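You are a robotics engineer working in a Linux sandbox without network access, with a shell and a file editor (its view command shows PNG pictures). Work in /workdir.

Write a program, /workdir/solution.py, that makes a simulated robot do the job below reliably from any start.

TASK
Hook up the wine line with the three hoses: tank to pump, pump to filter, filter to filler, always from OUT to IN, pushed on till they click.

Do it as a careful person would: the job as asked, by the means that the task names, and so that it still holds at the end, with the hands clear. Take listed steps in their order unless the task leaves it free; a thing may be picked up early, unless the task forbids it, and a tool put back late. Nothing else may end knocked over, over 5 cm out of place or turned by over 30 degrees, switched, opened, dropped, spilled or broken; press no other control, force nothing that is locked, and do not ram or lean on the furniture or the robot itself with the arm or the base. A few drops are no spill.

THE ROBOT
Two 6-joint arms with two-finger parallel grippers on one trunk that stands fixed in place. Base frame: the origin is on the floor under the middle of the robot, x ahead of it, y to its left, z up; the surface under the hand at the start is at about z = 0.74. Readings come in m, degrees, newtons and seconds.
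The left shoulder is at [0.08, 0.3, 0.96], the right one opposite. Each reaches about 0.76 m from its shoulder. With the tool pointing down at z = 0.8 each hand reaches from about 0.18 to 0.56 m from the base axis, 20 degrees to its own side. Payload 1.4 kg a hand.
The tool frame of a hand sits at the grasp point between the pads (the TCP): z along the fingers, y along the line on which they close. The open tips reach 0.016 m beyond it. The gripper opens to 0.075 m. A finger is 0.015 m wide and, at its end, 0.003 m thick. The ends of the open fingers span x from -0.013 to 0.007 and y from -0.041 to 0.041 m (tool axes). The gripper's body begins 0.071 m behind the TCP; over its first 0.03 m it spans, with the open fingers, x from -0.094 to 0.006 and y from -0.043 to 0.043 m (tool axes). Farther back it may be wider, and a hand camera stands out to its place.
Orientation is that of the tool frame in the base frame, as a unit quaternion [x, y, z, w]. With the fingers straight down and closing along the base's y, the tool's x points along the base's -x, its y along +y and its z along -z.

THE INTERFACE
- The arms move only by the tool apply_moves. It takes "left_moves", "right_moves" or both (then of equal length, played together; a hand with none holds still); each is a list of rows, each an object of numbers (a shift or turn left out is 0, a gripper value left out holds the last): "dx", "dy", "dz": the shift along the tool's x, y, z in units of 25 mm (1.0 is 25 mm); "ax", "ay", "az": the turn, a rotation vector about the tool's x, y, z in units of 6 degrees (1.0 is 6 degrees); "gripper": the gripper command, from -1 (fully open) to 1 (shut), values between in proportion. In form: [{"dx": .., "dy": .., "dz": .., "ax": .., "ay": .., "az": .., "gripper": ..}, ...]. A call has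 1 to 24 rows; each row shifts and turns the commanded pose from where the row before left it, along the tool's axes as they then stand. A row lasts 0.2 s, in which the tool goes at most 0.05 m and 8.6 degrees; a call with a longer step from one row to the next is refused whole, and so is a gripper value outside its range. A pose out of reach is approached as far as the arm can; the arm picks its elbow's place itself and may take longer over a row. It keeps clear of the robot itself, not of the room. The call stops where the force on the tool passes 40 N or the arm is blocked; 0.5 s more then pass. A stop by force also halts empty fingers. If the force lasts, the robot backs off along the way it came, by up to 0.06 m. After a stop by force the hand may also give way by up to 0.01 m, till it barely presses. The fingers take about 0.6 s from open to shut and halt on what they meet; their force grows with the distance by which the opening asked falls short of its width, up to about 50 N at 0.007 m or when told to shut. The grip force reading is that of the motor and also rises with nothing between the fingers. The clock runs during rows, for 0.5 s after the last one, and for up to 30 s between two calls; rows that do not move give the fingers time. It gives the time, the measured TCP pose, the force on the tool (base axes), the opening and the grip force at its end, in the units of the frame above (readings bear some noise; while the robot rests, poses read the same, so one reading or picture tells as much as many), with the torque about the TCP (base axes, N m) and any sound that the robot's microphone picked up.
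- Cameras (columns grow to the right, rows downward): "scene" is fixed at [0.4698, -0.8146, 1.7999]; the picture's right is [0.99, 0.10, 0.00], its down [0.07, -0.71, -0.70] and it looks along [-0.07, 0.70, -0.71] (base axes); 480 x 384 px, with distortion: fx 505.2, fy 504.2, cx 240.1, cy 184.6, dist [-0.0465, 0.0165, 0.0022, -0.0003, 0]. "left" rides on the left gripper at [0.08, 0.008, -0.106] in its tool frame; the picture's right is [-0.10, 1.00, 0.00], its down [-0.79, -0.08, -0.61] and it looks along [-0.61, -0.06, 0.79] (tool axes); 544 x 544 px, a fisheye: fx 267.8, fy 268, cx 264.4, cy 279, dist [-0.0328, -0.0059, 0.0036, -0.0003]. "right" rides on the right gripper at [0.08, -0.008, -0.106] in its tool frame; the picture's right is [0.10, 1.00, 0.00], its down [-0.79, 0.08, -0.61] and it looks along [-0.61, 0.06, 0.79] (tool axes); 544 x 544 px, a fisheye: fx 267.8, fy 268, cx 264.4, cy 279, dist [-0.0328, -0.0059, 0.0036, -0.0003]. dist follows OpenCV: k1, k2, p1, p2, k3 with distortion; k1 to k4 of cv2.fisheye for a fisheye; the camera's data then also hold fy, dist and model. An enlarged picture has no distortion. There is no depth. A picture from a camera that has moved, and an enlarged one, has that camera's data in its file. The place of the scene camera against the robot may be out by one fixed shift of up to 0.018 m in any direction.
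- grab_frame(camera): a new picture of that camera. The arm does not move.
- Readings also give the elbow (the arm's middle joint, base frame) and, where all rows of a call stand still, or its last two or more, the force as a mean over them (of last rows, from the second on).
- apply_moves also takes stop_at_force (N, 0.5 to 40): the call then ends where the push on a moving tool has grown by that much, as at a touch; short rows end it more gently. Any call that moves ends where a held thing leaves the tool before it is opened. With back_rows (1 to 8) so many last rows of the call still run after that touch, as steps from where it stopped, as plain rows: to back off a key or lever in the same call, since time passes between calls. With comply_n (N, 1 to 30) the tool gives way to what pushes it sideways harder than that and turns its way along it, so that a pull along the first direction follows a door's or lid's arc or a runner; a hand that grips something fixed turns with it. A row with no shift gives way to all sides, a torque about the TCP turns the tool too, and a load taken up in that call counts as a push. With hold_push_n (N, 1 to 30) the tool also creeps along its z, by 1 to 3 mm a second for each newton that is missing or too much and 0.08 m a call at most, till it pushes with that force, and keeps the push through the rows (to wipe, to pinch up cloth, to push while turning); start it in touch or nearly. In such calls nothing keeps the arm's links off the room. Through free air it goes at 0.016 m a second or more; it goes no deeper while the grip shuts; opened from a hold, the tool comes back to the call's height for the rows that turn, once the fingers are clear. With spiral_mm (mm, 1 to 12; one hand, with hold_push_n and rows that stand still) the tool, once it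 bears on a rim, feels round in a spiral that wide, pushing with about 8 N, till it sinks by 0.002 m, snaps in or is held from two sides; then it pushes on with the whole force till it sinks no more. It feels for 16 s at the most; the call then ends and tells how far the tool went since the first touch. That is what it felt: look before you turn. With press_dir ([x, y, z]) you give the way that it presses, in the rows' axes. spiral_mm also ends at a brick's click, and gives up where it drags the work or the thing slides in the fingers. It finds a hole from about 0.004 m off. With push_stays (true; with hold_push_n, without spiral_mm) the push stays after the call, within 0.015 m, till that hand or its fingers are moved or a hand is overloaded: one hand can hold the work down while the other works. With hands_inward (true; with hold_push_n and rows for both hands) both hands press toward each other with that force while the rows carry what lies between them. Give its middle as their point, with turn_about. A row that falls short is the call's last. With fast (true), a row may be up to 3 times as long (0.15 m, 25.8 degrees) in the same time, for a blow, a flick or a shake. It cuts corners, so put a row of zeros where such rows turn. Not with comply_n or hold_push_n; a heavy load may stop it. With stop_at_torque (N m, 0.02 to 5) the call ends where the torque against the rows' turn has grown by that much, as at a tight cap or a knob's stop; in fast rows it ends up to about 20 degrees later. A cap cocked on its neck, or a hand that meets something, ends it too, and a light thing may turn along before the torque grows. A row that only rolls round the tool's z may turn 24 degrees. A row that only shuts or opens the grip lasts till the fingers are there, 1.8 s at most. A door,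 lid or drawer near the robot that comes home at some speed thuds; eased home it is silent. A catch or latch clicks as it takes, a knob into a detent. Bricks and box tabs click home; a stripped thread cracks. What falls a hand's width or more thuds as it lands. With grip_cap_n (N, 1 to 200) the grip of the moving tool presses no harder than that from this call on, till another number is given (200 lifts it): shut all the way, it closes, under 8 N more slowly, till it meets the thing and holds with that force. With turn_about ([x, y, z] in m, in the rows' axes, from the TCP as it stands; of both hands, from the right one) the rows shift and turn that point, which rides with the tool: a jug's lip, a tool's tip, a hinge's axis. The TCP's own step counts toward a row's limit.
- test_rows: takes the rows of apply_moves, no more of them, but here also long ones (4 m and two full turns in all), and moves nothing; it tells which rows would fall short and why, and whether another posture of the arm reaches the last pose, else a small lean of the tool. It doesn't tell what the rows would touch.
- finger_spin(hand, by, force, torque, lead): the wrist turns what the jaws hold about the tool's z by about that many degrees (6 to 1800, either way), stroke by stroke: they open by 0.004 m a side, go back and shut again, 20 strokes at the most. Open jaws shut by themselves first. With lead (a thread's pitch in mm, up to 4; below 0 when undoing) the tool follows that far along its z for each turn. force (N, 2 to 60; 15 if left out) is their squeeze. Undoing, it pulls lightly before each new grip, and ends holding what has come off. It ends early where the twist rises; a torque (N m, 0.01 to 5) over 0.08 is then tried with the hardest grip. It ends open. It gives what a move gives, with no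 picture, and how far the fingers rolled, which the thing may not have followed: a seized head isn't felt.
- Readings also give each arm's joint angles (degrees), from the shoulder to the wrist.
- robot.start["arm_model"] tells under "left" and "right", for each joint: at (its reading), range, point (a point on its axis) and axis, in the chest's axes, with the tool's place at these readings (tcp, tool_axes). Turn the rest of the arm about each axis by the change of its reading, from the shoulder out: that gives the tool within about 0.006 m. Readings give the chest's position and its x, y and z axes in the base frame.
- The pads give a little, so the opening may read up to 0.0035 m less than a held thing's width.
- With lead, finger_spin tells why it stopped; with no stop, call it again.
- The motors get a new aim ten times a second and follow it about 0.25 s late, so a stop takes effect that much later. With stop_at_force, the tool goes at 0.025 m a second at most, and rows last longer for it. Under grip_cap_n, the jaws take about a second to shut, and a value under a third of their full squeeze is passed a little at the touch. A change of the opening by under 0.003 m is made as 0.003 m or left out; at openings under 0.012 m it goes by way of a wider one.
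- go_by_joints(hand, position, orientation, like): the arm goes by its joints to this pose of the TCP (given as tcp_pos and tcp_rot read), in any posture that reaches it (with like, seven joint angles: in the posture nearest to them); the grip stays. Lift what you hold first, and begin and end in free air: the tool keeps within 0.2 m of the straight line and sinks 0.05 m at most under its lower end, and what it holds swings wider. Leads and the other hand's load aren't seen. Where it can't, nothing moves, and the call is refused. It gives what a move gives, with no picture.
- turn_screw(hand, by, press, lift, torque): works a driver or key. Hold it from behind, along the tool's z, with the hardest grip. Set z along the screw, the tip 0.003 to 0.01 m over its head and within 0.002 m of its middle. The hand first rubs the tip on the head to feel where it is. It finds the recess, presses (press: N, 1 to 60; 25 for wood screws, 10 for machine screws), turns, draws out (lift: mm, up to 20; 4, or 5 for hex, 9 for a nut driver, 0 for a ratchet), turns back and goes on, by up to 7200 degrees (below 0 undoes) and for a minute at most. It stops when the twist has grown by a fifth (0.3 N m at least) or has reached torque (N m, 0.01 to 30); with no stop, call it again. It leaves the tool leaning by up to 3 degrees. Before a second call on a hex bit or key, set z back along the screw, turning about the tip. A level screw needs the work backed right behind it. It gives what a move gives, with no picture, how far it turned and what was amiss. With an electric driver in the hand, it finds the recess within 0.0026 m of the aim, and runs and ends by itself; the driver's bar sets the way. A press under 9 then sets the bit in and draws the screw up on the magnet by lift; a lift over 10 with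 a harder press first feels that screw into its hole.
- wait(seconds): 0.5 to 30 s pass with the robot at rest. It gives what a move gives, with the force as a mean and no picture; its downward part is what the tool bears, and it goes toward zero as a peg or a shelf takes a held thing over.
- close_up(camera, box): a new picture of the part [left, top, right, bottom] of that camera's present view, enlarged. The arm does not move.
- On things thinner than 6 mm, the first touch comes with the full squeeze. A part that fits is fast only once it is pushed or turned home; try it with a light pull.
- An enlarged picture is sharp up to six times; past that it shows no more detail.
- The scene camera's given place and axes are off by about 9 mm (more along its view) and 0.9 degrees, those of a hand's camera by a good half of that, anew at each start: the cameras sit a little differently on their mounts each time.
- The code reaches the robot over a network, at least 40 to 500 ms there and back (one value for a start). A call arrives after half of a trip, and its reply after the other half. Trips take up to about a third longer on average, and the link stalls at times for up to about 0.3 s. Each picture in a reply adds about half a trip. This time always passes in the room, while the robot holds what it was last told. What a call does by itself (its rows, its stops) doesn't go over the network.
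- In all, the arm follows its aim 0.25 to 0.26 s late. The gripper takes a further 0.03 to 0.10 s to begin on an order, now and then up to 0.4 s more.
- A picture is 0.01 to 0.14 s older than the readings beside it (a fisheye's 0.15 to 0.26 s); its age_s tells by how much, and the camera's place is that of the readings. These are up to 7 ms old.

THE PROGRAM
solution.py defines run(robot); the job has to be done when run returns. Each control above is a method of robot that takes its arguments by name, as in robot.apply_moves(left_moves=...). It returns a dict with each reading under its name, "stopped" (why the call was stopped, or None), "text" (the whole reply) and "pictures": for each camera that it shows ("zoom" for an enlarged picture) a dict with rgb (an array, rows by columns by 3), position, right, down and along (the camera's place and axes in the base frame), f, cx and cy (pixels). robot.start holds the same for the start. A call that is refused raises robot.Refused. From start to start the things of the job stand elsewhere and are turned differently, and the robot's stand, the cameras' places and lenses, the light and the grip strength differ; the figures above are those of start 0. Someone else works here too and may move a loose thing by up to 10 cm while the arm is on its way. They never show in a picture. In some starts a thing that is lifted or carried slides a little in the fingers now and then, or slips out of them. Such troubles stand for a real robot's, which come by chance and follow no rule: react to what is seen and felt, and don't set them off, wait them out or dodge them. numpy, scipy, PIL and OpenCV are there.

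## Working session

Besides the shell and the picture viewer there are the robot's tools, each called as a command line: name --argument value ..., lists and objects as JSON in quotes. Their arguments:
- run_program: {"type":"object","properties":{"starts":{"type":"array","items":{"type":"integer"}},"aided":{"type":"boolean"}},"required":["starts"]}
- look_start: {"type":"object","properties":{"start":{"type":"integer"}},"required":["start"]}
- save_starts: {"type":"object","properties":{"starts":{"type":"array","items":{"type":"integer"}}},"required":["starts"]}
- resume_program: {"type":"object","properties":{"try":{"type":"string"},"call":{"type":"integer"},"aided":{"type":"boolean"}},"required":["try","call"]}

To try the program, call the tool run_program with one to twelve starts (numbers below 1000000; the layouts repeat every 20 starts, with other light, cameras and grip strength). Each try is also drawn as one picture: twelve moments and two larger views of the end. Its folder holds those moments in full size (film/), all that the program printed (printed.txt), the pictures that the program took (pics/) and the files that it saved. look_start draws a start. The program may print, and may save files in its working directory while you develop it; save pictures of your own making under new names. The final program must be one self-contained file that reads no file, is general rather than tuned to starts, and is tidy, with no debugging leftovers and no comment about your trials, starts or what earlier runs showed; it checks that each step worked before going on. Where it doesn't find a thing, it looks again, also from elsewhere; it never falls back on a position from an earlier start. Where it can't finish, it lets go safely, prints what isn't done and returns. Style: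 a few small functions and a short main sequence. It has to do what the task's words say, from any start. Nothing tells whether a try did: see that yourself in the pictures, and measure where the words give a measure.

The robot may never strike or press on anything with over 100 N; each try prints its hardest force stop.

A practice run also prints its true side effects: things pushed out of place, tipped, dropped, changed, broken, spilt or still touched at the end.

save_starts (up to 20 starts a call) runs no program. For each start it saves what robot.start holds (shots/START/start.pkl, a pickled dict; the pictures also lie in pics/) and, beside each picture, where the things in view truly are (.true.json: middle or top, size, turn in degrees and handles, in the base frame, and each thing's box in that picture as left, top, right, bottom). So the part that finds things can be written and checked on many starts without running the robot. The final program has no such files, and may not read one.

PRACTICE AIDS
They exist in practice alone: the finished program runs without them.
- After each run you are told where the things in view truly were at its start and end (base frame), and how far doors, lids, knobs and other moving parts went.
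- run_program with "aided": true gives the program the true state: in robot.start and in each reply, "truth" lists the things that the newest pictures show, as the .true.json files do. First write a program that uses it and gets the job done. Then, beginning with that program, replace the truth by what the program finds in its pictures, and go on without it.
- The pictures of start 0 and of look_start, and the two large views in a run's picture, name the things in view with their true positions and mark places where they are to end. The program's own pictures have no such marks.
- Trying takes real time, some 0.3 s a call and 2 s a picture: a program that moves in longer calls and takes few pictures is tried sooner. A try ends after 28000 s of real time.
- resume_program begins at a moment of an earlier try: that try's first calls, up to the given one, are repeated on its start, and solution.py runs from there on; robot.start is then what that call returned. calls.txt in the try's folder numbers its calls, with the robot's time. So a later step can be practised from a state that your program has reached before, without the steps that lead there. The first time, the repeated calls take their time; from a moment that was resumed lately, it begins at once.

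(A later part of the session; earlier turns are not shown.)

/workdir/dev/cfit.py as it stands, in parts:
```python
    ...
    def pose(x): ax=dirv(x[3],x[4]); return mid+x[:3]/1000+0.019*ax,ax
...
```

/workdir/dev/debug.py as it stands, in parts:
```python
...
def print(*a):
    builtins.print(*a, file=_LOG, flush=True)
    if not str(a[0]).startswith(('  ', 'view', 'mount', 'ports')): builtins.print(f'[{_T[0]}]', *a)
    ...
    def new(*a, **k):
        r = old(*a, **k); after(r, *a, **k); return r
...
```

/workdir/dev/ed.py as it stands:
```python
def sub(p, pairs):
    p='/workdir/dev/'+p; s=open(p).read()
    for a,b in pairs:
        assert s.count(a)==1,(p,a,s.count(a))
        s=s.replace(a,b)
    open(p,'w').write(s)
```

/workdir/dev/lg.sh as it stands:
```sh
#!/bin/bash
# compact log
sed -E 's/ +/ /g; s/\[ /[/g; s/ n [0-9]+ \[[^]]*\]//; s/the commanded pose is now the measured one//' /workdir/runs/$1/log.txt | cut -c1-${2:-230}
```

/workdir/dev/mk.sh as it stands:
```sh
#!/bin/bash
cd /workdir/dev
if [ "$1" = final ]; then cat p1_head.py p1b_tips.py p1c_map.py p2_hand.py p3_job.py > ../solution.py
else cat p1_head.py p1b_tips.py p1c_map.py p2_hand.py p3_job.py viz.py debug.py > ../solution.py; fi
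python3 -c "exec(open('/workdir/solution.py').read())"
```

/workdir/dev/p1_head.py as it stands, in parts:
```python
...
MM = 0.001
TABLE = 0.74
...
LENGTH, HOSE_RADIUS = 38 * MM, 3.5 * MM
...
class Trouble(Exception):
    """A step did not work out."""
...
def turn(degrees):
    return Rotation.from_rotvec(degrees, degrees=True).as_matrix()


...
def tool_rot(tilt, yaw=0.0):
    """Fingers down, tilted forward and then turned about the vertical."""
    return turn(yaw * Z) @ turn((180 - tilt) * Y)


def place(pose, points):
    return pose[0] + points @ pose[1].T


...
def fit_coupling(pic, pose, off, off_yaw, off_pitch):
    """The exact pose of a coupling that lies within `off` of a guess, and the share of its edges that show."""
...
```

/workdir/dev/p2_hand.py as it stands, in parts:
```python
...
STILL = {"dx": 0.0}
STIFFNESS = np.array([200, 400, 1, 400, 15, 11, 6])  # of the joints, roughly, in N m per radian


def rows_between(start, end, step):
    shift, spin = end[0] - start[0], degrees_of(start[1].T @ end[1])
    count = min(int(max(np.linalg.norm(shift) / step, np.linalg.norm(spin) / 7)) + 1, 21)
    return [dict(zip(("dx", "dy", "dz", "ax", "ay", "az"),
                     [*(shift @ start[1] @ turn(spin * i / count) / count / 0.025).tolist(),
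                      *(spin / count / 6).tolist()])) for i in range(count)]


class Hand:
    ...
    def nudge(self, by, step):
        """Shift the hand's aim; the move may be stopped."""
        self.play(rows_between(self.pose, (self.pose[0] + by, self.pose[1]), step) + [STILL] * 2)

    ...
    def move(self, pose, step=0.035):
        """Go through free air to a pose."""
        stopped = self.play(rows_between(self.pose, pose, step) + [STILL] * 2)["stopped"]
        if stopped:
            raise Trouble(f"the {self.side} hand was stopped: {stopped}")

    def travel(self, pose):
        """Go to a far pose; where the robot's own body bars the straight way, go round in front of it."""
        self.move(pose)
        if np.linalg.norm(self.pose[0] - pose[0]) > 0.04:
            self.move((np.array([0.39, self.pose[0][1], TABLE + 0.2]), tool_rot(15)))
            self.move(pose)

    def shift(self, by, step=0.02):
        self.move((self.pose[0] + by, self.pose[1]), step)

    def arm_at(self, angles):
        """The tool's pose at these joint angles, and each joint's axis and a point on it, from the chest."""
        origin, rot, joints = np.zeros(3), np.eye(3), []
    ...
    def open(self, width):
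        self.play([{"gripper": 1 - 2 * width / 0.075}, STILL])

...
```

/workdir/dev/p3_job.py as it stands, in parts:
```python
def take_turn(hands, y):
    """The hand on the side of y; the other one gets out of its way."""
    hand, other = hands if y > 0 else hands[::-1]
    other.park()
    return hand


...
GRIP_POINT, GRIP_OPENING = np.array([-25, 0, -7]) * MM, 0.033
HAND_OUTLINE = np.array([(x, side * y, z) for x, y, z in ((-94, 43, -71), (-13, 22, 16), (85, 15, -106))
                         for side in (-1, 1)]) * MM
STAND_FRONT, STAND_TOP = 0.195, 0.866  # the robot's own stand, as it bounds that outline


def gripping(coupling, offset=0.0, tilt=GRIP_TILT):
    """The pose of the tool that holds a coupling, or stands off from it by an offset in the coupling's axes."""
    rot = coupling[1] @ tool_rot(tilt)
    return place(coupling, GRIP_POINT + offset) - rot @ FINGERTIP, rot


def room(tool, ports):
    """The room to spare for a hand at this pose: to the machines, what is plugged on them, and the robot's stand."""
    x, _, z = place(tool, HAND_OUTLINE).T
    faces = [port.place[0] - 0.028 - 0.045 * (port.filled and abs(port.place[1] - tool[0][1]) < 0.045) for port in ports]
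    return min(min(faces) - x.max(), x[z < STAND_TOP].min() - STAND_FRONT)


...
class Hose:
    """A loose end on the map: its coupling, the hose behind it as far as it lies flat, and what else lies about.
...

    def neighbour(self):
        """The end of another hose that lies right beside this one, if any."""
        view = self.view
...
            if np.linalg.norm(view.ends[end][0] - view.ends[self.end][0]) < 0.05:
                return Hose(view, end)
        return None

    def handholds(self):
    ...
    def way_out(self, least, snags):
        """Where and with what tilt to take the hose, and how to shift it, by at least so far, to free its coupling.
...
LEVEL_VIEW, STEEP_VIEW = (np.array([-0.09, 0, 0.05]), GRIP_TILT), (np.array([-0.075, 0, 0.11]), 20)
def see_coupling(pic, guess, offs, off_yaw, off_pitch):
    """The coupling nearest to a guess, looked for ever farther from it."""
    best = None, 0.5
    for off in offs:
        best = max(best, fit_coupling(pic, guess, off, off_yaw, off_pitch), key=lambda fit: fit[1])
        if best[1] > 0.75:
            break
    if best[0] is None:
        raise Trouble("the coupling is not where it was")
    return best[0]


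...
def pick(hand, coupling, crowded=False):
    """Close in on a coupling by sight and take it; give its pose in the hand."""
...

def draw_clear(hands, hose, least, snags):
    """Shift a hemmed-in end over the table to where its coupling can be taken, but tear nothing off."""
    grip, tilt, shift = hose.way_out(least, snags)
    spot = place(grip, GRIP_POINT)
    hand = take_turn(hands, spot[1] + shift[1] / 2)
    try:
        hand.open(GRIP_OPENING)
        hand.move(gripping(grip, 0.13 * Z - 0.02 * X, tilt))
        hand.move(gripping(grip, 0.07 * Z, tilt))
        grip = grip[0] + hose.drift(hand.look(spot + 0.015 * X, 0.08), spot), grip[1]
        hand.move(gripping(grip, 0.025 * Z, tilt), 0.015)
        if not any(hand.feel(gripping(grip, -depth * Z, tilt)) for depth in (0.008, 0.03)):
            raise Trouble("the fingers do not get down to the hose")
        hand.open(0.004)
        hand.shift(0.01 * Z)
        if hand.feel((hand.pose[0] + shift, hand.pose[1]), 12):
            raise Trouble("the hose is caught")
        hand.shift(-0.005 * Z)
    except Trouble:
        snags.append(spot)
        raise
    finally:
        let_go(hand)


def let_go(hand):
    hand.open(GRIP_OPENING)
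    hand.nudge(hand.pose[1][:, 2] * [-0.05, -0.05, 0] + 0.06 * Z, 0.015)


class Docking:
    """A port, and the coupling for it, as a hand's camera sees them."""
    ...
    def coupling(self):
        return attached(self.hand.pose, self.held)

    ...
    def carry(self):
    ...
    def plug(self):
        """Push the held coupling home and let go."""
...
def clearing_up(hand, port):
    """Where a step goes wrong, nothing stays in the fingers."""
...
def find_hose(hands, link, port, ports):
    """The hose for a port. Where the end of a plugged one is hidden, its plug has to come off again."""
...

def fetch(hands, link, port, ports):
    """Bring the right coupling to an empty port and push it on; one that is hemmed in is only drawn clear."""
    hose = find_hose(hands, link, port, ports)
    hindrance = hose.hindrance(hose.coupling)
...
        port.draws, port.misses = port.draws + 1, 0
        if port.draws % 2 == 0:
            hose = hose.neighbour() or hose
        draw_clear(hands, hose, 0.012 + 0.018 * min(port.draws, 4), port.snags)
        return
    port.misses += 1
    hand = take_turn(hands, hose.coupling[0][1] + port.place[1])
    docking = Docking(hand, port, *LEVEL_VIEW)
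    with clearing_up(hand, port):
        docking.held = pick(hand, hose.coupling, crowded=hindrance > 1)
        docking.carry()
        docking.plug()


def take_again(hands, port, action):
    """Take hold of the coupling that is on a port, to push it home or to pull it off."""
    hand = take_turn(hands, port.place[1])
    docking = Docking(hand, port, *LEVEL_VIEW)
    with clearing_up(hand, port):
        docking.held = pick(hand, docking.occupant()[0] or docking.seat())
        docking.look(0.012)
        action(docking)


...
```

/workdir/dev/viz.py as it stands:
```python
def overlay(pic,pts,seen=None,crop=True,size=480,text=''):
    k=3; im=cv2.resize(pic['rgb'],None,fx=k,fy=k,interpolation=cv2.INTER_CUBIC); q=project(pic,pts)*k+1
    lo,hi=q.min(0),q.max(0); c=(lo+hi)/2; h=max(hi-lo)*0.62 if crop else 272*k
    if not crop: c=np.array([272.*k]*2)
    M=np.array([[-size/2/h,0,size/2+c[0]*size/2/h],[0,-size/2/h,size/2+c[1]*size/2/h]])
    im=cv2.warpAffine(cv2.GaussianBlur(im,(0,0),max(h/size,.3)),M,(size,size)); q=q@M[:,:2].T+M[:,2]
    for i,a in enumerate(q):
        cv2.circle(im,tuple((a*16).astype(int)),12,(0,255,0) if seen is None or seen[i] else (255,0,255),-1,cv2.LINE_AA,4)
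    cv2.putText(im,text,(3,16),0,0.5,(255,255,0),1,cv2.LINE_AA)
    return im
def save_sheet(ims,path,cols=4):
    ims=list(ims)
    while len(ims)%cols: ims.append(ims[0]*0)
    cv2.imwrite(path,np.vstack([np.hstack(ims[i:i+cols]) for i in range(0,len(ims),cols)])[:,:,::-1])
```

View /tmp/m.png

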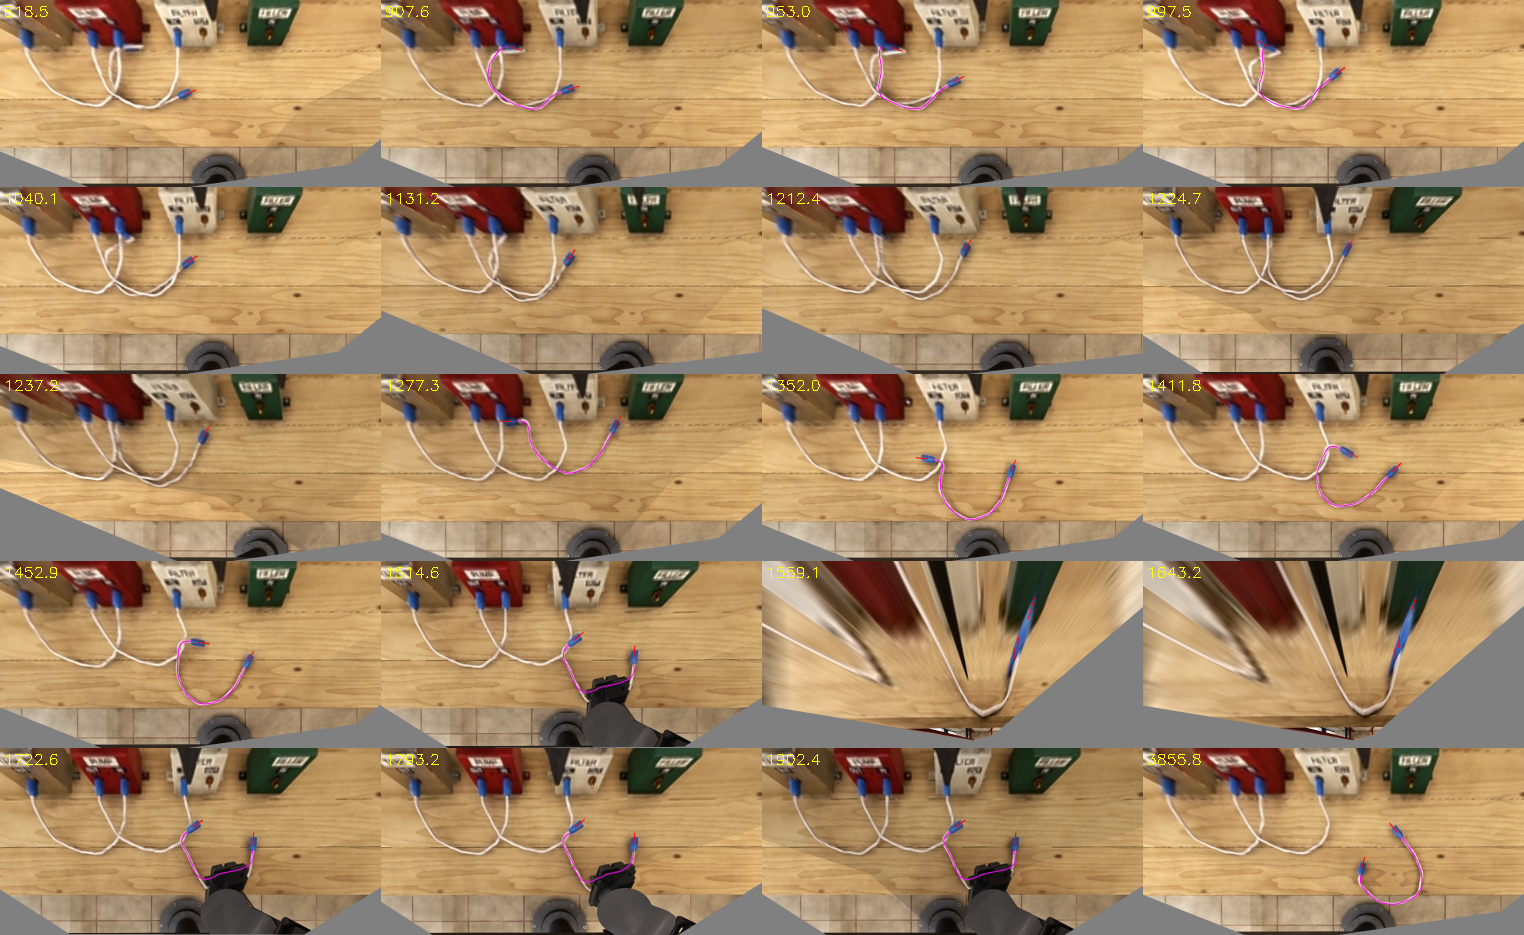

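View /workdir/runs/035_start42/film.png

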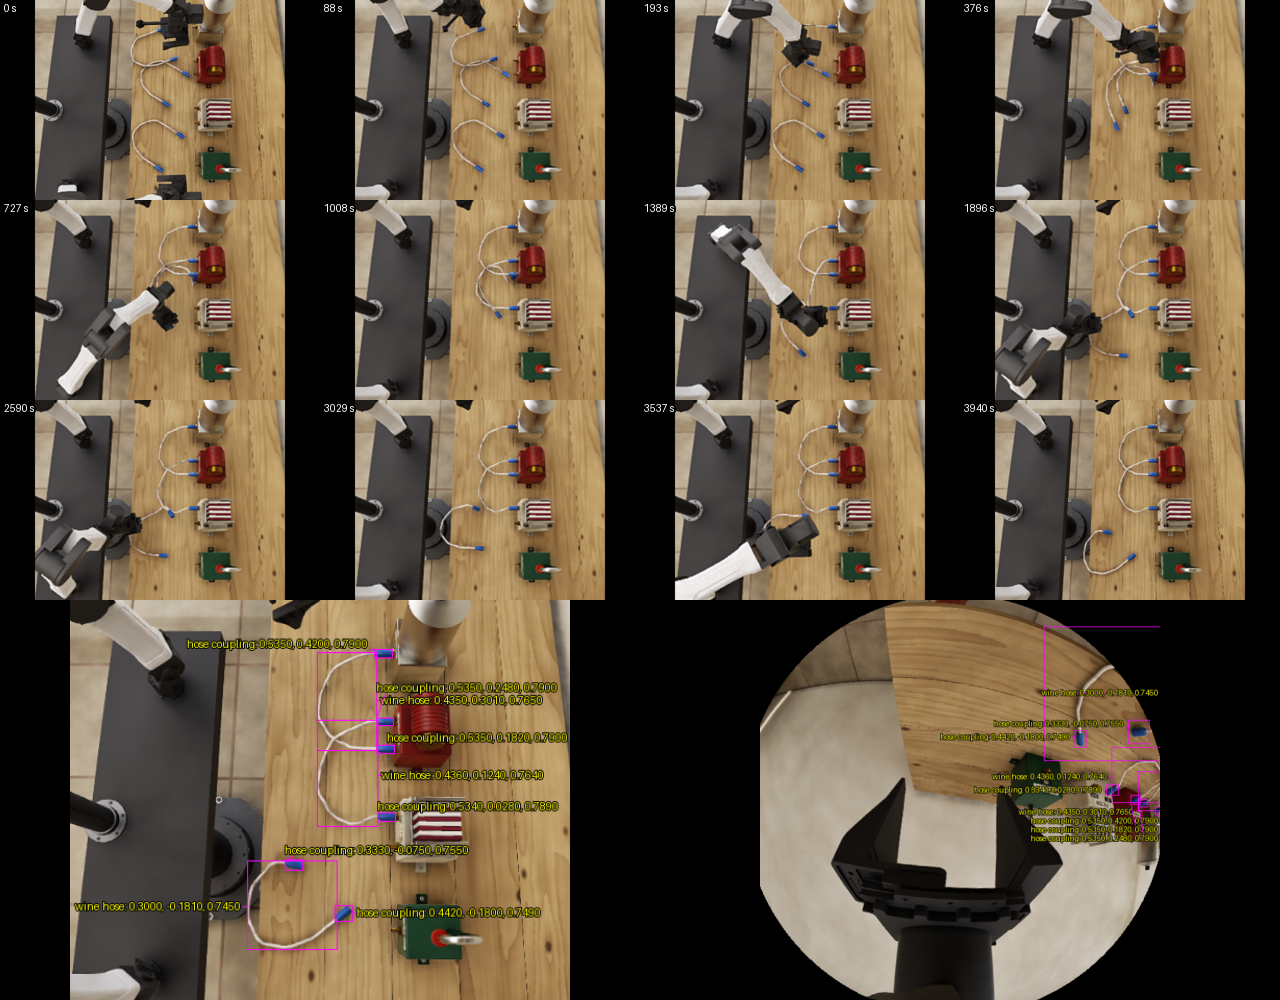

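```bash
cd /workdir; awk '$2>1480 && $2<1492' runs/035_start42/calls.txt | head -12; cat > solution.py <<'E'
import numpy as np, re
from scipy.spatial.transform import Rotation as R
def run(robot):
    s=robot.start; p=np.array(s['right_tcp_pos']); rot=R.from_quat(s['right_tcp_rot']).as_matrix()
    print(p, s['right_joint angles'], s['right_elbow'], rot[:,2].round(2))
    for name,d,w in [('+x',(.02,0,0),(0,0,0)),('+z',(0,0,.02),(0,0,0)),('-z',(0,0,-.02),(0,0,0)),('-y',(0,-.02,0),(0,0,0)),('+y',(0,.02,0),(0,0,0)),('+x+z',(.014,0,.014),(0,0,0)),
                     ('along',tuple(.02*rot[:,2]),(0,0,0)),('untilt',(0,0,0),(0,5,0)),('tilt',(0,0,0),(0,-5,0)),('+x+z untilt',(.014,0,.03),(0,5,0))]:
        a=np.array(d)@rot/.025; b=np.array(w)@rot/6
        r=robot.test_rows(right_moves=[dict(zip(('dx','dy','dz','ax','ay','az'),[*map(float,a),*map(float,b)]))]*3)
        print(name, r['text'][:230].replace('\n',' '))
    print(list(r))
    r=robot.grab_frame(camera='scene')
    try:
        r=robot.go_by_joints(hand='right',position=[0.39,-0.15,0.94],orientation=R.from_rotvec([0,165,0],degrees=True).as_quat().tolist())
        print(r['text'][:600])
    except robot.Refused as e: print('refused',e)
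E
```

```text
891 1482.9 s apply_moves
892 1484.2 s apply_moves
893 1485.4 s apply_moves
894 1486.2 s apply_moves
895 1487.1 s apply_moves
896 1487.9 s apply_moves
897 1488.8 s apply_moves
898 1490.0 s apply_moves
899 1490.2 s close_up
900 1491.0 s close_up
```

resume_program --try "035_start42" --call 894

```text
start 42: the program ran to its end; ended at 1489 s after 12 calls; force stops 1, the hardest at 56 N; side effects: none; picture: runs/036_start42/film.png
truly, at the start (base frame, m): wine hose middle [0.316, 0.308, 0.747]; hose coupling middle [0.39, 0.426, 0.749], turned -68.0 degrees; hose coupling middle [0.45, 0.27, 0.75], turned -70.0 degrees; wine hose middle [0.369, 0.186, 0.745]; hose coupling middle [0.508, 0.197, 0.749], turned -123.0 degrees; hose coupling middle [0.416, 0.054, 0.749], turned -122.0 degrees; wine hose middle [0.341, -0.097, 0.745]; hose coupling middle [0.481, -0.086, 0.749], turned -123.0 degrees; hose coupling middle [0.389, -0.229, 0.749], turned -123.0 degrees
truly, at the end (base frame, m): wine hose middle [0.435, 0.301, 0.765]; hose coupling middle [0.535, 0.42, 0.79], turned -90.0 degrees; hose coupling middle [0.535, 0.182, 0.79], turned -90.0 degrees; wine hose middle [0.327, -0.069, 0.749]; hose coupling middle [0.438, 0.004, 0.784], turned 164.0 degrees; hose coupling middle [0.407, -0.174, 0.749], turned -94.0 degrees; wine hose middle [0.434, 0.119, 0.777]; hose coupling middle [0.534, 0.248, 0.79], turned -88.0 degrees; hose coupling middle [0.534, 0.028, 0.79], turned -88.0 degrees
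[ 0.3105 -0.0587  0.7537] [53.9, 27.1, 0.0, 144.6, -28.0, 119.5, 34.0] [0.1431, -0.1871, 1.1949] [ 0.7   0.13 -0.7 ]
+x every row is in reach
+z right hand would fall short: row 1, 2, 3 (row 1: the arm would meet the robot's body; short by 0.02 m and 0.0 degrees; no clear posture reaches the last pose from here; it does with the tool turned by [-3.0, 15.0, 0.0] degrees abo
-z every row is in reach
-y every row is in reach
+y every row is in reach
+x+z right hand would fall short: row 1, 2, 3 (row 1: the arm would meet the robot's body; short by 0.02 m and 0.0 degrees; another posture of the arm reaches the last pose)
along every row is in reach
untilt right hand would fall short: row 1, 2, 3 (row 1: the arm would meet the robot's body; short by 0.0 m and 5.0 degrees; no clear posture reaches the last pose from here; it does with the tool turned by [-11.0, 9.0, -5.0] degrees abo
tilt every row is in reach
+x+z untilt right hand would fall short: row 1, 2, 3 (row 1: the arm would meet the robot's body; short by 0.033 m and 5.0 degrees; another posture of the arm reaches the last pose)
['stopped', 'text', 'right hand would fall short', 'pictures']
clock: 1488.9
left_tcp_pos: [0.3281, 0.4209, 0.96]
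left_tcp_rot: [-0.003, 0.965, 0.001, 0.262]
left_ft_force: [-2.4, -2.3, -1.7]
left_moment: [0.0, 0.01, 0.04]
left_grip_width: 0.0326
left_finger_force: 0.0
left_joint angles: [-28.5, -11.3, 0.0, 121.3, 42.8, 76.3, -24.8]
left_elbow: [0.0319, 0.2849, 1.2187]
right_tcp_pos: [0.3153, -0.0644, 0.754]
right_tcp_rot: [-0.068, 0.924, 0.016, 0.377]
right_ft_force: [-2.7, -2.2, -3.1]
right_moment: [0.25, -0.81, 0.06]
right_grip_width: 0.033
right_finger_force: 0.0
right_joint angles: [53.0, 27.0, 0.0, 142.6, -23.6, 120.4, 35.0]
right_elbow: [0.1441, -0
```

```bash
cd /workdir; awk '$2>2706 && $2<2717' runs/035_start42/calls.txt | head -12; dev/lg.sh 035_start42 170 | awk '/t=2706.5/,/t=2716.5/' | cut -c1-170; dev/lg.sh 035_start42 170 | grep "^ coupling" | tail -4; dev/lg.sh 035_start42 170 | awk '/t=1352/,/t=1411/' | grep -v fronts | cut -c1-150; python3 - <<'E'
import glob,re
from PIL import Image
L=[l.split() for l in open('/workdir/runs/035_start42/calls.txt') if 'close_up' in l]
def near(t): return min(L,key=lambda l:abs(float(l[1])-t))[0]
log=open('/workdir/runs/035_start42/log.txt').read()
ts=[1372,1375.5,1390.5,2944,3250+50,3928.5]
im=Image.new('RGB',(300*5,300))
for k,t in enumerate([1375.5,1390.5,2944,3517,3928.5]):
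    im.paste(Image.open(f'/workdir/runs/035_start42/pics/{int(near(t)):03d}_zoom.png').resize((300,300)),(300*k,0))
im.save('/tmp/m.png')
E
```

```text
1762 2706.5 s apply_moves
1763 2707.8 s apply_moves
1764 2709.0 s apply_moves
1765 2711.1 s apply_moves
1766 2714.3 s apply_moves
1767 2715.5 s apply_moves
1768 2716.5 s apply_moves
 feel t=2706.5 False off by [4.4 -3.3 4.2] F [3.4 -2.6 -1.4] 
 ! t=2715.5 right stopped=stopped in row 2 (right hand): the force on the tool passed its limit at 82 N (the readings are from after the stop) (hand on the robot's body);
FILTER OUT: the right hand was stopped: stopped in row 2 (right hand): the force on the tool passed its limit at 82 N (the readings are from after the stop) (hand on the 
 ! t=2716.5 right stopped=stopped in row 2 (right hand): the force on the tool passed its limit at 53 N (the readings are from after the stop) (hand on the robot's body);
 coupling t=3906.6 [543.9 -59.1 788.8] [-2.5 1.1 -2.5] moved [-6.1 0.6 13.5] 0.0
 coupling t=3927.1 [366.1 -101. 730.9] [0.4 2.7 -18.3] moved [3.2 -14.4 -18. ] 0.46
 coupling t=3927.1 [389.3 -105.4 715.8] [0.1 1.8 -5.9] moved [26.5 -18.8 -33.1] 0.4
 coupling t=3935.0 [544.1 -64.3 784.7] [-2.5 7.9 -2.6] moved [-6.1 -4.4 9.5] 0.0
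view t=1352.0 [(0, [414, -174], -20, 1, 12, 337), (1, [450, 72], 84, 0, 12, 385)]
 end for FILTER OUT [452. 90.9] 84 hindrance 0.4 room -1
 coupling t=1370.7 [446.4 97.4 755.9] [1.8 -2.1 74.9] moved [-5.6 6.5 7. ] 0.84
 coupling t=1373.2 [445.9 95.5 754.5] [0.8 -0.8 73.6] moved [-0.5 -1.9 -1.3] 0.64
 coupling t=1375.0 [446.1 94.4 754.3] [1.9 -2.3 75.1] moved [0.2 -1.1 -0.2] 0.62
 feel t=1379.2 False off by [-0.9 0.3 0.4] F [-2.5 1.9 4.5] 
 width 0.0167
 feel t=1388.8 False off by [1. 9. 3.1] F [0.1 1.7 1.1] 
FILTER OUT: the coupling is not where it was
 coupling t=1407.0 [561.9 -57.3 766.3] [-2.4 4.3 -2.4] moved [12.2 4.1 -8.3] 0.0
 occupant t=1407.0 FILTER OUT short inf share 0.00
view t=1411.8 [(0, [412, -174], -44, 1, 14, 335), (1, [470, -40], -116, 0, 15, 360)]Traceback (most recent call last):
  File "<stdin>", line 9, in <module>
    fp = builtins.open(filename, "rb")
FileNotFoundError: [Errno 2] No such file or directory: '/workdir/runs/035_start42/pics/842_zoom.png'
```

View /tmp/m.png

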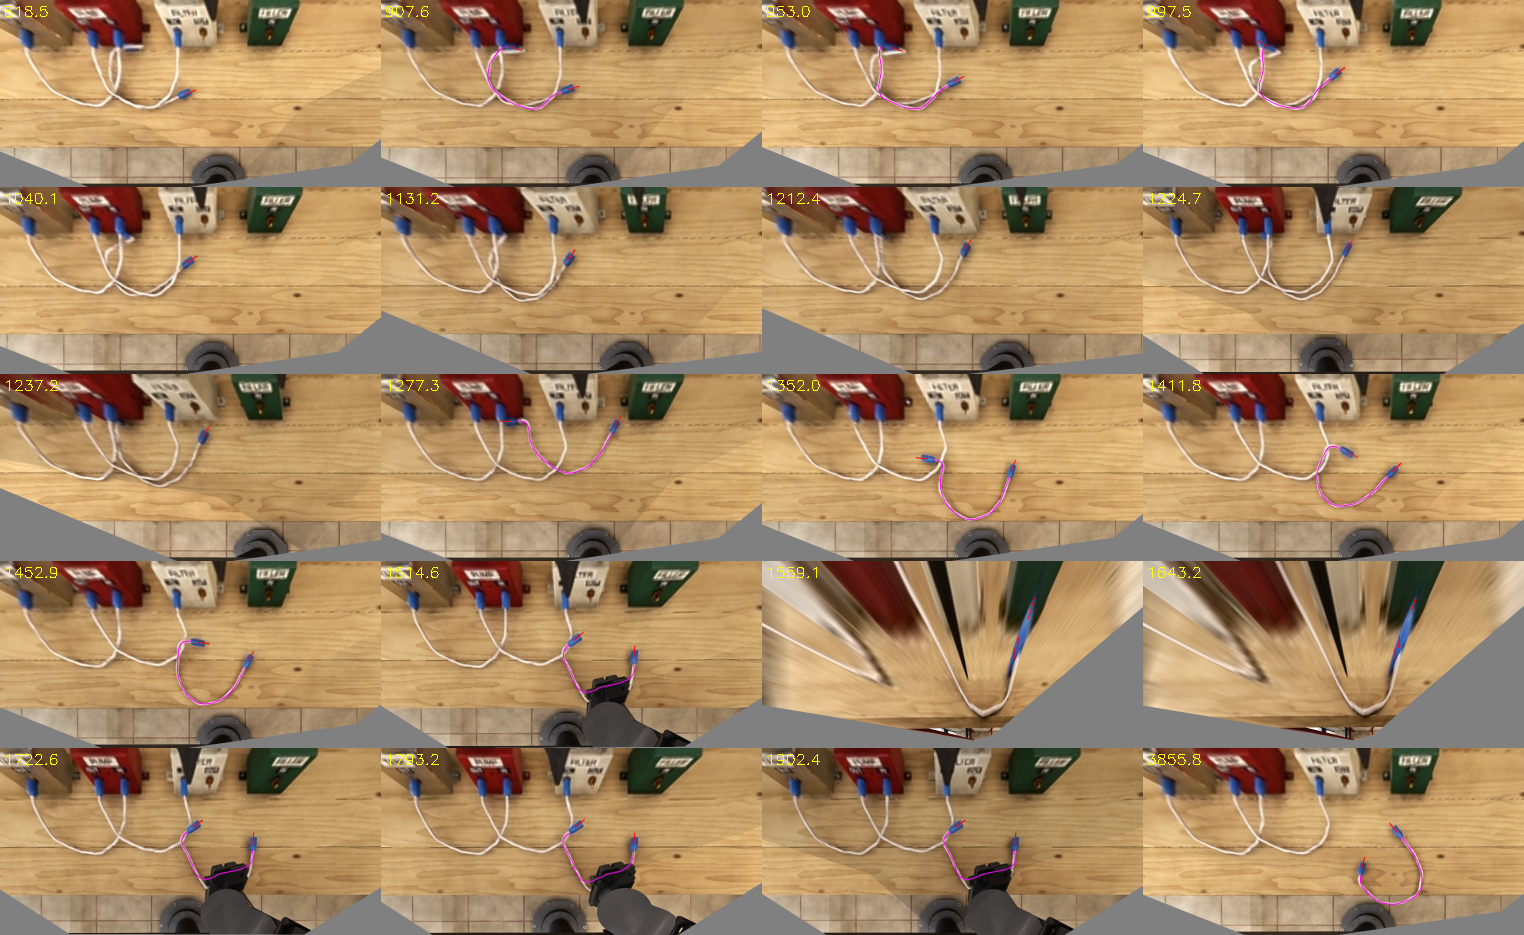

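```bash
cd /workdir; python3 - <<'E'
import glob,re
from PIL import Image
L=[l.split() for l in open('/workdir/runs/035_start42/calls.txt') if 'close_up' in l]
def near(t): return min(L,key=lambda l:abs(float(l[1])-t))[0]
im=Image.new('RGB',(260*4,260))
for k,t in enumerate([1390.5,2944,3517,3927.1]):
    im.paste(Image.open(f'/workdir/runs/035_start42/pics/{int(near(t))-474:03d}_zoom.png').resize((260,260)),(260*k,0))
im.save('/tmp/m2.png')
E
```

```text
Traceback (most recent call last):
  File "<stdin>", line 7, in <module>
FileNotFoundError: [Errno 2] No such file or directory: '/workdir/runs/035_start42/pics/368_zoom.png'
```

View /tmp/m2.png

```text
The path /tmp/m2.png does not exist. Please provide a valid path.
```

```bash
cd /workdir; ls runs/035_start42/pics | sed 's/_.*//' | sort -n | uniq | awk 'NR<8 || (NR>150 && NR<165)' | tr '\n' ' '; ls runs/035_start42/pics | sed 's/_.*//' | sort -n | tail -1; tail -3 runs/035_start42/calls.txt; ls runs/035_start42/fits*; python3 -c "
from PIL import Image
import glob
f=sorted(glob.glob('/workdir/runs/035_start42/fits*.png'))[-1]; a=Image.open(f); print(a.size); a.crop((0,a.size[1]-480,1920,a.size[1])).resize((1440,360)).save('/tmp/m2.png')"
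```

```text
524 525 526 529 530 533 534 864 867 868 871 872 876 877 880 881 882 883 884 888 891 2624
2542 3935.2 s close_up
2543 3935.9 s close_up
2544 3939.7 s apply_moves
runs/035_start42/fits0.png
runs/035_start42/fits1.png
runs/035_start42/fits2.png
runs/035_start42/fits3.png
runs/035_start42/fits4.png
(1920, 1200)
```

View /tmp/m2.png

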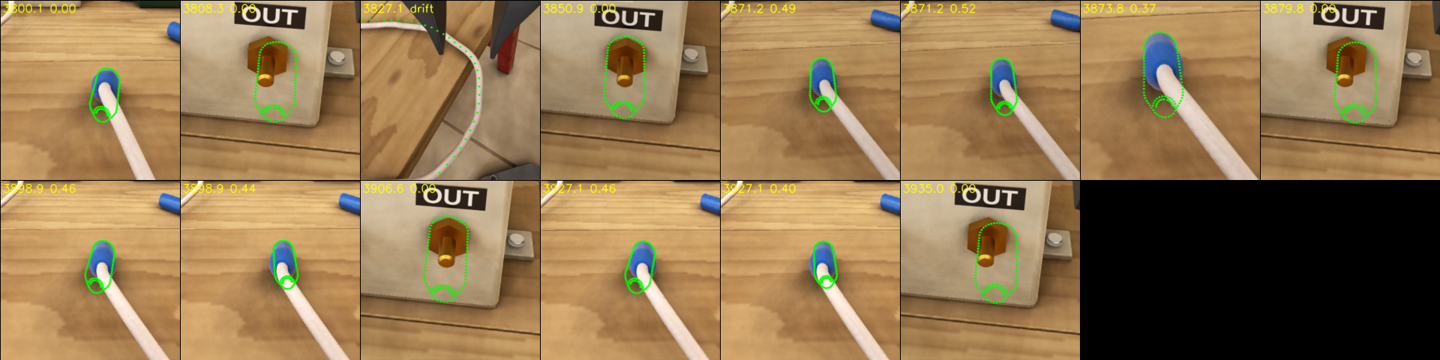

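```bash
cd /workdir; python3 - <<'E'
exec(open('/workdir/dev/ed.py').read())
sub('p2_hand.py',[
('''STIFFNESS = np.array([200, 400, 1, 400, 15, 11, 6])  # of the joints, roughly, in N m per radian
''','''STIFFNESS = np.array([200, 400, 1, 400, 15, 11, 6])  # of the joints, roughly, in N m per radian
HAND_OUTLINE = np.array([(x, side * y, z) for x, y, z in ((-94, 43, -71), (-13, 22, 16), (85, 15, -106))
                         for side in (-1, 1)]) * MM  # its body, its fingers and its camera
STAND_FRONT, STAND_TOP = 0.195, 0.866  # the robot's own stand, as it bounds that outline


def room_behind(tool):
    """How far a hand at this pose may go back before it gets under the robot's stand."""
    x, _, z = place(tool, HAND_OUTLINE).T
    return x[z < STAND_TOP].min(initial=1) - STAND_FRONT
'''),
('''        """Go to a far pose; where the robot's own body bars the straight way, go round in front of it."""
        self.move(pose)
        if np.linalg.norm(self.pose[0] - pose[0]) > 0.04:
            self.move((np.array([0.39, self.pose[0][1], TABLE + 0.2]), tool_rot(15)))
            self.move(pose)
''','''        """Go to a far pose; where the robot's own body bars the straight way, go round in front of it."""
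        if room_behind(self.pose) < 0.03:
            self.nudge((0.03 - room_behind(self.pose)) * X, 0.005)
            self.shift(max(0, TABLE + 0.15 - self.pose[0][2]) * Z, 0.015)
        self.move(pose)
        if np.linalg.norm(self.pose[0] - pose[0]) > 0.04:
            self.move((np.array([0.39, self.pose[0][1], TABLE + 0.2]), tool_rot(15)))
            self.move(pose)
        if np.linalg.norm(self.pose[0] - pose[0]) > 0.08:
            raise Trouble(f"the {self.side} hand does not get through")
'''),
])
sub('p3_job.py',[
('''HAND_OUTLINE = np.array([(x, side * y, z) for x, y, z in ((-94, 43, -71), (-13, 22, 16), (85, 15, -106))
                         for side in (-1, 1)]) * MM
STAND_FRONT, STAND_TOP = 0.195, 0.866  # the robot's own stand, as it bounds that outline
''',''),
('''    x, _, z = place(tool, HAND_OUTLINE).T
''',''),
('''    return min(min(faces) - x.max(), x[z < STAND_TOP].min() - STAND_FRONT)''','''    return min(min(faces) - place(tool, HAND_OUTLINE)[:, 0].max(), room_behind(tool))'''),
('''    def neighbour(self):
        """The end of another hose that lies right beside this one, if any."""
        view = self.view
        for end in set(view.loose) & set(view.mates) - {self.end, view.mates.get(self.end)}:
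            if np.linalg.norm(view.ends[end][0] - view.ends[self.end][0]) < 0.05:
                return Hose(view, end)
        return None
''','''    def other_near(self, point):
        """The end of another hose that lies near a point, if any."""
        for end in set(self.view.loose) - {self.end, self.view.mates.get(self.end)}:
            if np.linalg.norm(self.view.ends[end][0] - point[:2]) < 0.05:
                return Hose(self.view, end)
        return None
'''),
('''    """The coupling nearest to a guess, looked for ever farther from it."""
    best = None, 0.5
    for off in offs:
        best = max(best, fit_coupling(pic, guess, off, off_yaw, off_pitch), key=lambda fit: fit[1])
        if best[1] > 0.75:
            break
''','''    """The coupling nearest to a guess, looked for ever farther from it, and then as a kinked hose would tip it."""
    best = None, 0.5
    for pitch, off in product((0, 12, 24, -12), offs):
        if best[1] > (0.6 if pitch else 0.75):
            break
        tipped = guess[0], guess[1] @ turn(pitch * Y)
        best = max(best, fit_coupling(pic, tipped, off, off_yaw, off_pitch), key=lambda fit: fit[1])
'''),
('''def draw_clear(hands, hose, least, snags):''','''def draw_clear(hands, hose, least, port):'''),
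('''    grip, tilt, shift = hose.way_out(least, snags)
''','''    port.draws, port.misses = port.draws + 1, 0
    grip, tilt, shift = hose.way_out(least, port.snags)
'''),
('''        snags.append(spot)''','''        port.snags.append(spot)'''),
('''        hand.move(gripping(grip, 0.13 * Z - 0.02 * X, tilt))''','''        hand.travel(gripping(grip, 0.13 * Z - 0.02 * X, tilt))'''),
('''    hand.nudge(hand.pose[1][:, 2] * [-0.05, -0.05, 0] + 0.06 * Z, 0.015)
''','''    back = hand.pose[1][:, 2] * [-0.05, -0.05, 0]
    back[0] = max(back[0], 0.01 - room_behind(hand.pose))
    hand.nudge(back + 0.06 * Z, 0.015)
'''),
])
s=open('/workdir/dev/p3_job.py').read()
a=s.index('def fetch('); b=s.index('def take_again(')
s=s[:a]+'''def fetch(hands, hose, port, crowded):
    """Bring a hose's coupling to an empty port and push it on."""
    port.misses += 1
    hand = take_turn(hands, hose.coupling[0][1] + port.place[1])
    docking = Docking(hand, port, *LEVEL_VIEW)
    with clearing_up(hand, port):
        docking.held = pick(hand, hose.coupling, crowded)
        docking.carry()
        docking.plug()


def serve(hands, hose, port):
    """Fetch the hose's coupling; but first draw away an end that lies before the port, or free a hemmed-in one."""
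    blocker, hindrance = hose.other_near(port.place - 0.035 * X), hose.hindrance(hose.coupling)
    if blocker and port.draws < 3:
        draw_clear(hands, blocker, 0.06, port)
    elif hose.stray or port.misses > 2 or hindrance + port.misses / 2 > min(1 + port.draws / 2, 2.5):
        if port.draws % 2:
            hose = hose.other_near(place(hose.coupling, -LENGTH / 2 * X)) or hose
        draw_clear(hands, hose, 0.03 + 0.018 * min(port.draws, 3), port)
    else:
        fetch(hands, hose, port, crowded=hindrance > 1)


'''+s[b:]
s=s.replace('                fetch(hands, link, port, ports)\n','                serve(hands, find_hose(hands, link, port, ports), port)\n')
open('/workdir/dev/p3_job.py','w').write(s)
E
dev/mk.sh; python3 - <<'E'
import re,glob,ast
# how often would the blocker rule fire (from the logs)
for f in sorted(glob.glob('/workdir/runs/02[79]_*/log.txt')+glob.glob('/workdir/runs/034_*/log.txt')):
    L=open(f).read().split('\n'); P=ast.literal_eval([l for l in L if l.startswith('ports')][0][6:]); hits=[]
    for l in L:
        if l.startswith('view'): ends=ast.literal_eval(l.split(' ',2)[2])
        m=re.match(r'  end for (\w+ \w+) \[ *([-\d.]+) +([-\d.]+)',l)
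        if m:
            px,py=P[m[1]]; me=min(ends,key=lambda e:(e[1][0]-float(m[2]))**2+(e[1][1]-float(m[3]))**2)
            hits+=[(m[1],e[1],round(((e[1][0]-px+35)**2+(e[1][1]-py)**2)**.5)) for e in ends if e[0] not in (me[0],me[3]) and e[1][0]<px-10 and ((e[1][0]-px+35)**2+(e[1][1]-py)**2)**.5<65]
    if hits: print(f[14:-8],hits[:4])
E
```

```text
027_start14 [('PUMP IN', [524, 12], 23)]
027_start15 [('PUMP IN', [470, -14], 61)]
029_start22 [('PUMP IN', [518, 192], 35), ('PUMP IN', [550, 210], 45)]
029_start26 [('PUMP IN', [494, 124], 53), ('FILTER IN', [504, -60], 30)]
029_start28 [('PUMP IN', [472, 18], 34)]
029_start34 [('PUMP IN', [522, 14], 22)]
029_start39 [('FILTER OUT', [434, -176], 46)]
034_start42 [('PUMP IN', [514, 196], 19), ('PUMP IN', [514, 196], 19)]
034_start46 [('PUMP IN', [490, 118], 54), ('FILTER IN', [504, -60], 29)]
034_start48 [('PUMP IN', [472, 14], 28), ('PUMP IN', [470, 18], 33), ('PUMP IN', [472, 16], 30), ('PUMP IN', [474, 16], 30)]
034_start54 [('PUMP IN', [526, 6], 23)]
034_start59 [('FILTER IN', [424, -152], 61)]
```

```bash
cd /workdir; python3 dev/mkres.py 034_start42 14
```

```text
(no output)
```

resume_program --try "035_start42" --call 894

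```text
start 42: the program ran to its end; ended at 2149 s after 416 calls; force stops 0; side effects: none; picture: runs/037_start42/film.png
truly, at the start (base frame, m): wine hose middle [0.316, 0.308, 0.747]; hose coupling middle [0.39, 0.426, 0.749], turned -68.0 degrees; hose coupling middle [0.45, 0.27, 0.75], turned -70.0 degrees; wine hose middle [0.369, 0.186, 0.745]; hose coupling middle [0.508, 0.197, 0.749], turned -123.0 degrees; hose coupling middle [0.416, 0.054, 0.749], turned -122.0 degrees; wine hose middle [0.341, -0.097, 0.745]; hose coupling middle [0.481, -0.086, 0.749], turned -123.0 degrees; hose coupling middle [0.389, -0.229, 0.749], turned -123.0 degrees
truly, at the end (base frame, m): wine hose middle [0.435, 0.301, 0.765]; hose coupling middle [0.535, 0.42, 0.79], turned -90.0 degrees; hose coupling middle [0.535, 0.182, 0.79], turned -90.0 degrees; wine hose middle [0.429, -0.126, 0.764]; hose coupling middle [0.535, -0.038, 0.79], turned -89.0 degrees; hose coupling middle [0.535, -0.21, 0.79], turned -90.0 degrees; wine hose middle [0.435, 0.125, 0.766]; hose coupling middle [0.535, 0.248, 0.79], turned -90.0 degrees; hose coupling middle [0.534, 0.028, 0.79], turned -89.0 degrees
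[1598.3] FILTER OUT: the fingers do not get round the coupling
[1629.9] FILTER OUT: the coupling is not where it was
[1669.7] FILTER OUT: the fingers do not get round the coupling
[1743.7] FILTER OUT: the coupling is not where it was
[1776.9] FILTER OUT: the coupling is not where it was
[1809.4] FILTER OUT: the coupling is not where it was
[1812.7] Checking the line again: FILTER OUT could not be hooked up
[2144.8] The line is hooked up.
[2148.7] real 678
```

```bash
cd /workdir; dev/lg.sh 037_start42 130 | grep -v "fronts\|^view\|occupant" | awk '/end for FILTER OUT/{n++} n>=1' | grep -v "0\.0$" | awk '/^ coupling/{last=$0; next} last{print last; last=""} {print}' | head -48; python3 -c "
from PIL import Image
a=Image.open('/workdir/runs/037_start42/fits1.png'); print(a.size); a.crop((0,0,1920,720)).resize((1280,480)).save('/tmp/m2.png')"; dev/mk.sh
```

```text
 end for FILTER OUT [481.7 -7.2] -44 hindrance 3.5 room -8
 way_out grip [-76.5 -33.4 0. ] at [403.5 21.9] 33 end 1 tilt 45 shift [20. -50. 0.]
 drift [-8. -13. 0.]
 feel t=1546.5 False off by [-1.1 1.9 -0. ] F [-0.5 -1.4 2.2] 
 feel t=1549.2 True off by [1.7 2.5 9.8] F [0.1 0.6 -1.7] 
 width 0.006
 feel t=1557.5 False off by [-3. 0.4 -1.2] F [1.5 1.8 -2.6] 
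 end for FILTER OUT [489.4 2.3] -24 hindrance 0.3 room 0
 coupling t=1591.5 [467. -21.9 796.8] [-8.9 -34.4 -45.1] moved [1. 2.9 11.8] 0.88
 reach far as the arm can: row 2 (row 2: joint 6 at its end (1 is at the shoulder); short by 0.003 m and 3.0 degrees)
 coupling t=1594.0 [469.4 -17.5 799.3] [-9.2 -34.4 -44.6] moved [2.5 4.4 2.5] 0.85
 feel t=1596.2 True off by [-15.9 2.7 17. ] F [2.7 7. -0.8] 
 reach far as the arm can: row 2 (row 2: joint 6 at its end (1 is at the shoulder); short by 0.004 m and 1.0 degrees)
FILTER OUT: the fingers do not get round the coupling
 end for FILTER OUT [489.4 6.3] -24 hindrance 0.2 room 0
 coupling t=1620.8 [503.7 -38.8 754.3] [-1.5 -13.2 -36.5] moved [14.3 -45. 5.4] 0.42
FILTER OUT: the coupling is not where it was
 end for FILTER OUT [489.4 4.3] -24 hindrance 0.3 room 0
 coupling t=1662.4 [467.1 -21.3 796.6] [-8.8 -34.4 -45.2] moved [-0.4 4.5 11.3] 0.85
 reach far as the arm can: row 3 (row 3: joint 6 at its end (1 is at the shoulder); short by 0.006 m and 5.0 degrees)
 coupling t=1664.7 [469.5 -17.4 799.1] [-9.1 -34.4 -44.6] moved [2.4 3.9 2.5] 0.8
 feel t=1667.4 True off by [-12.1 0.8 15.4] F [1.1 7.7 1.7] 
 reach far as the arm can: row 3 (row 3: joint 6 at its end (1 is at the shoulder); short by 0.014 m and 0.0 degrees)
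FILTER OUT: the fingers do not get round the coupling
 end for FILTER OUT [489.4 2.3] -24 hindrance 0.2 room 0
 way_out grip [-117.8 -123.7 0. ] at [331.5 -62.8] 53 end 1 tilt -8 shift [20. -50. 0.]
 drift [-10. -14. 0.]
 feel t=1697.6 True off by [-0.6 0.8 12. ] F [0.4 0.8 2.1] 
 width 0.006
 feel t=1705.8 False off by [1.2 3.5 1. ] F [3.8 3.3 -1.6] 
 end for FILTER OUT [490.6 16. ] -12 hindrance 0.3 room 9
 coupling t=1732.7 [517.8 -27.1 741.2] [-0.6 -15.1 -24.5] moved [27.3 -43.1 -7.7] 0.43
FILTER OUT: the coupling is not where it was
 end for FILTER OUT [490.3 10.8] -16 hindrance 0.3 room 6
 coupling t=1765.9 [473.4 -19.5 780.6] [-0.1 -12.7 -32.7] moved [-16.9 -30.2 31.7] 0.45
FILTER OUT: the coupling is not where it was
 end for FILTER OUT [492.3 8.8] -16 hindrance 0.3 room 4
 coupling t=1798.9 [473.6 -19.7 780.5] [-0.3 -13.4 -31.9] moved [-18.6 -28.4 31.6] 0.44
FILTER OUT: the coupling is not where it was
Checking the line again: FILTER OUT could not be hooked up
 coupling t=1841.2 [554.7 248.4 790. ] [5.1 -0.2 -2.1] moved [-0.3 -2.5 0.3] 0.85
 feel t=1845.2 False off by [0.6 -0. -0.4] F [-2.4 0.5 1.8] 
 width 0.0168
 dock t=1846.4 mouth [-6.8 0.1 0. ] rot [-0. -0.3 0.5] held [24.9 -0.4 7.9] [0.2 -0.6 -0.6] 0.72 F [-3.9 -0.5 0.7]
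 dock t=1853.2 mouth [-6.2 -0. -0.1] rot [0.3 -0.7 0.3] held [25.3 -0.5 7.6] [0.2 -0.7 -0.7] 0.74 F [-9. -0.7 2.7]
 push PUMP OUT clicked=False [[-9,0,3],[-12,1,1],[-9,-1,3],[-15,0,-1],[-18,1,-2],[-20,0,3],[-13,0,3],[-18,0,4],[-28,1,6],[-30,0,5]
 coupling t=1887.5 [558.6 25.4 792.2] [2.7 -2.1 -4.3] moved [-0.9 0.4 0.4] 0.92
 end for FILTER OUT [492.6 14. ] -12 hindrance 0.2 room 7
(1920, 1200)
```

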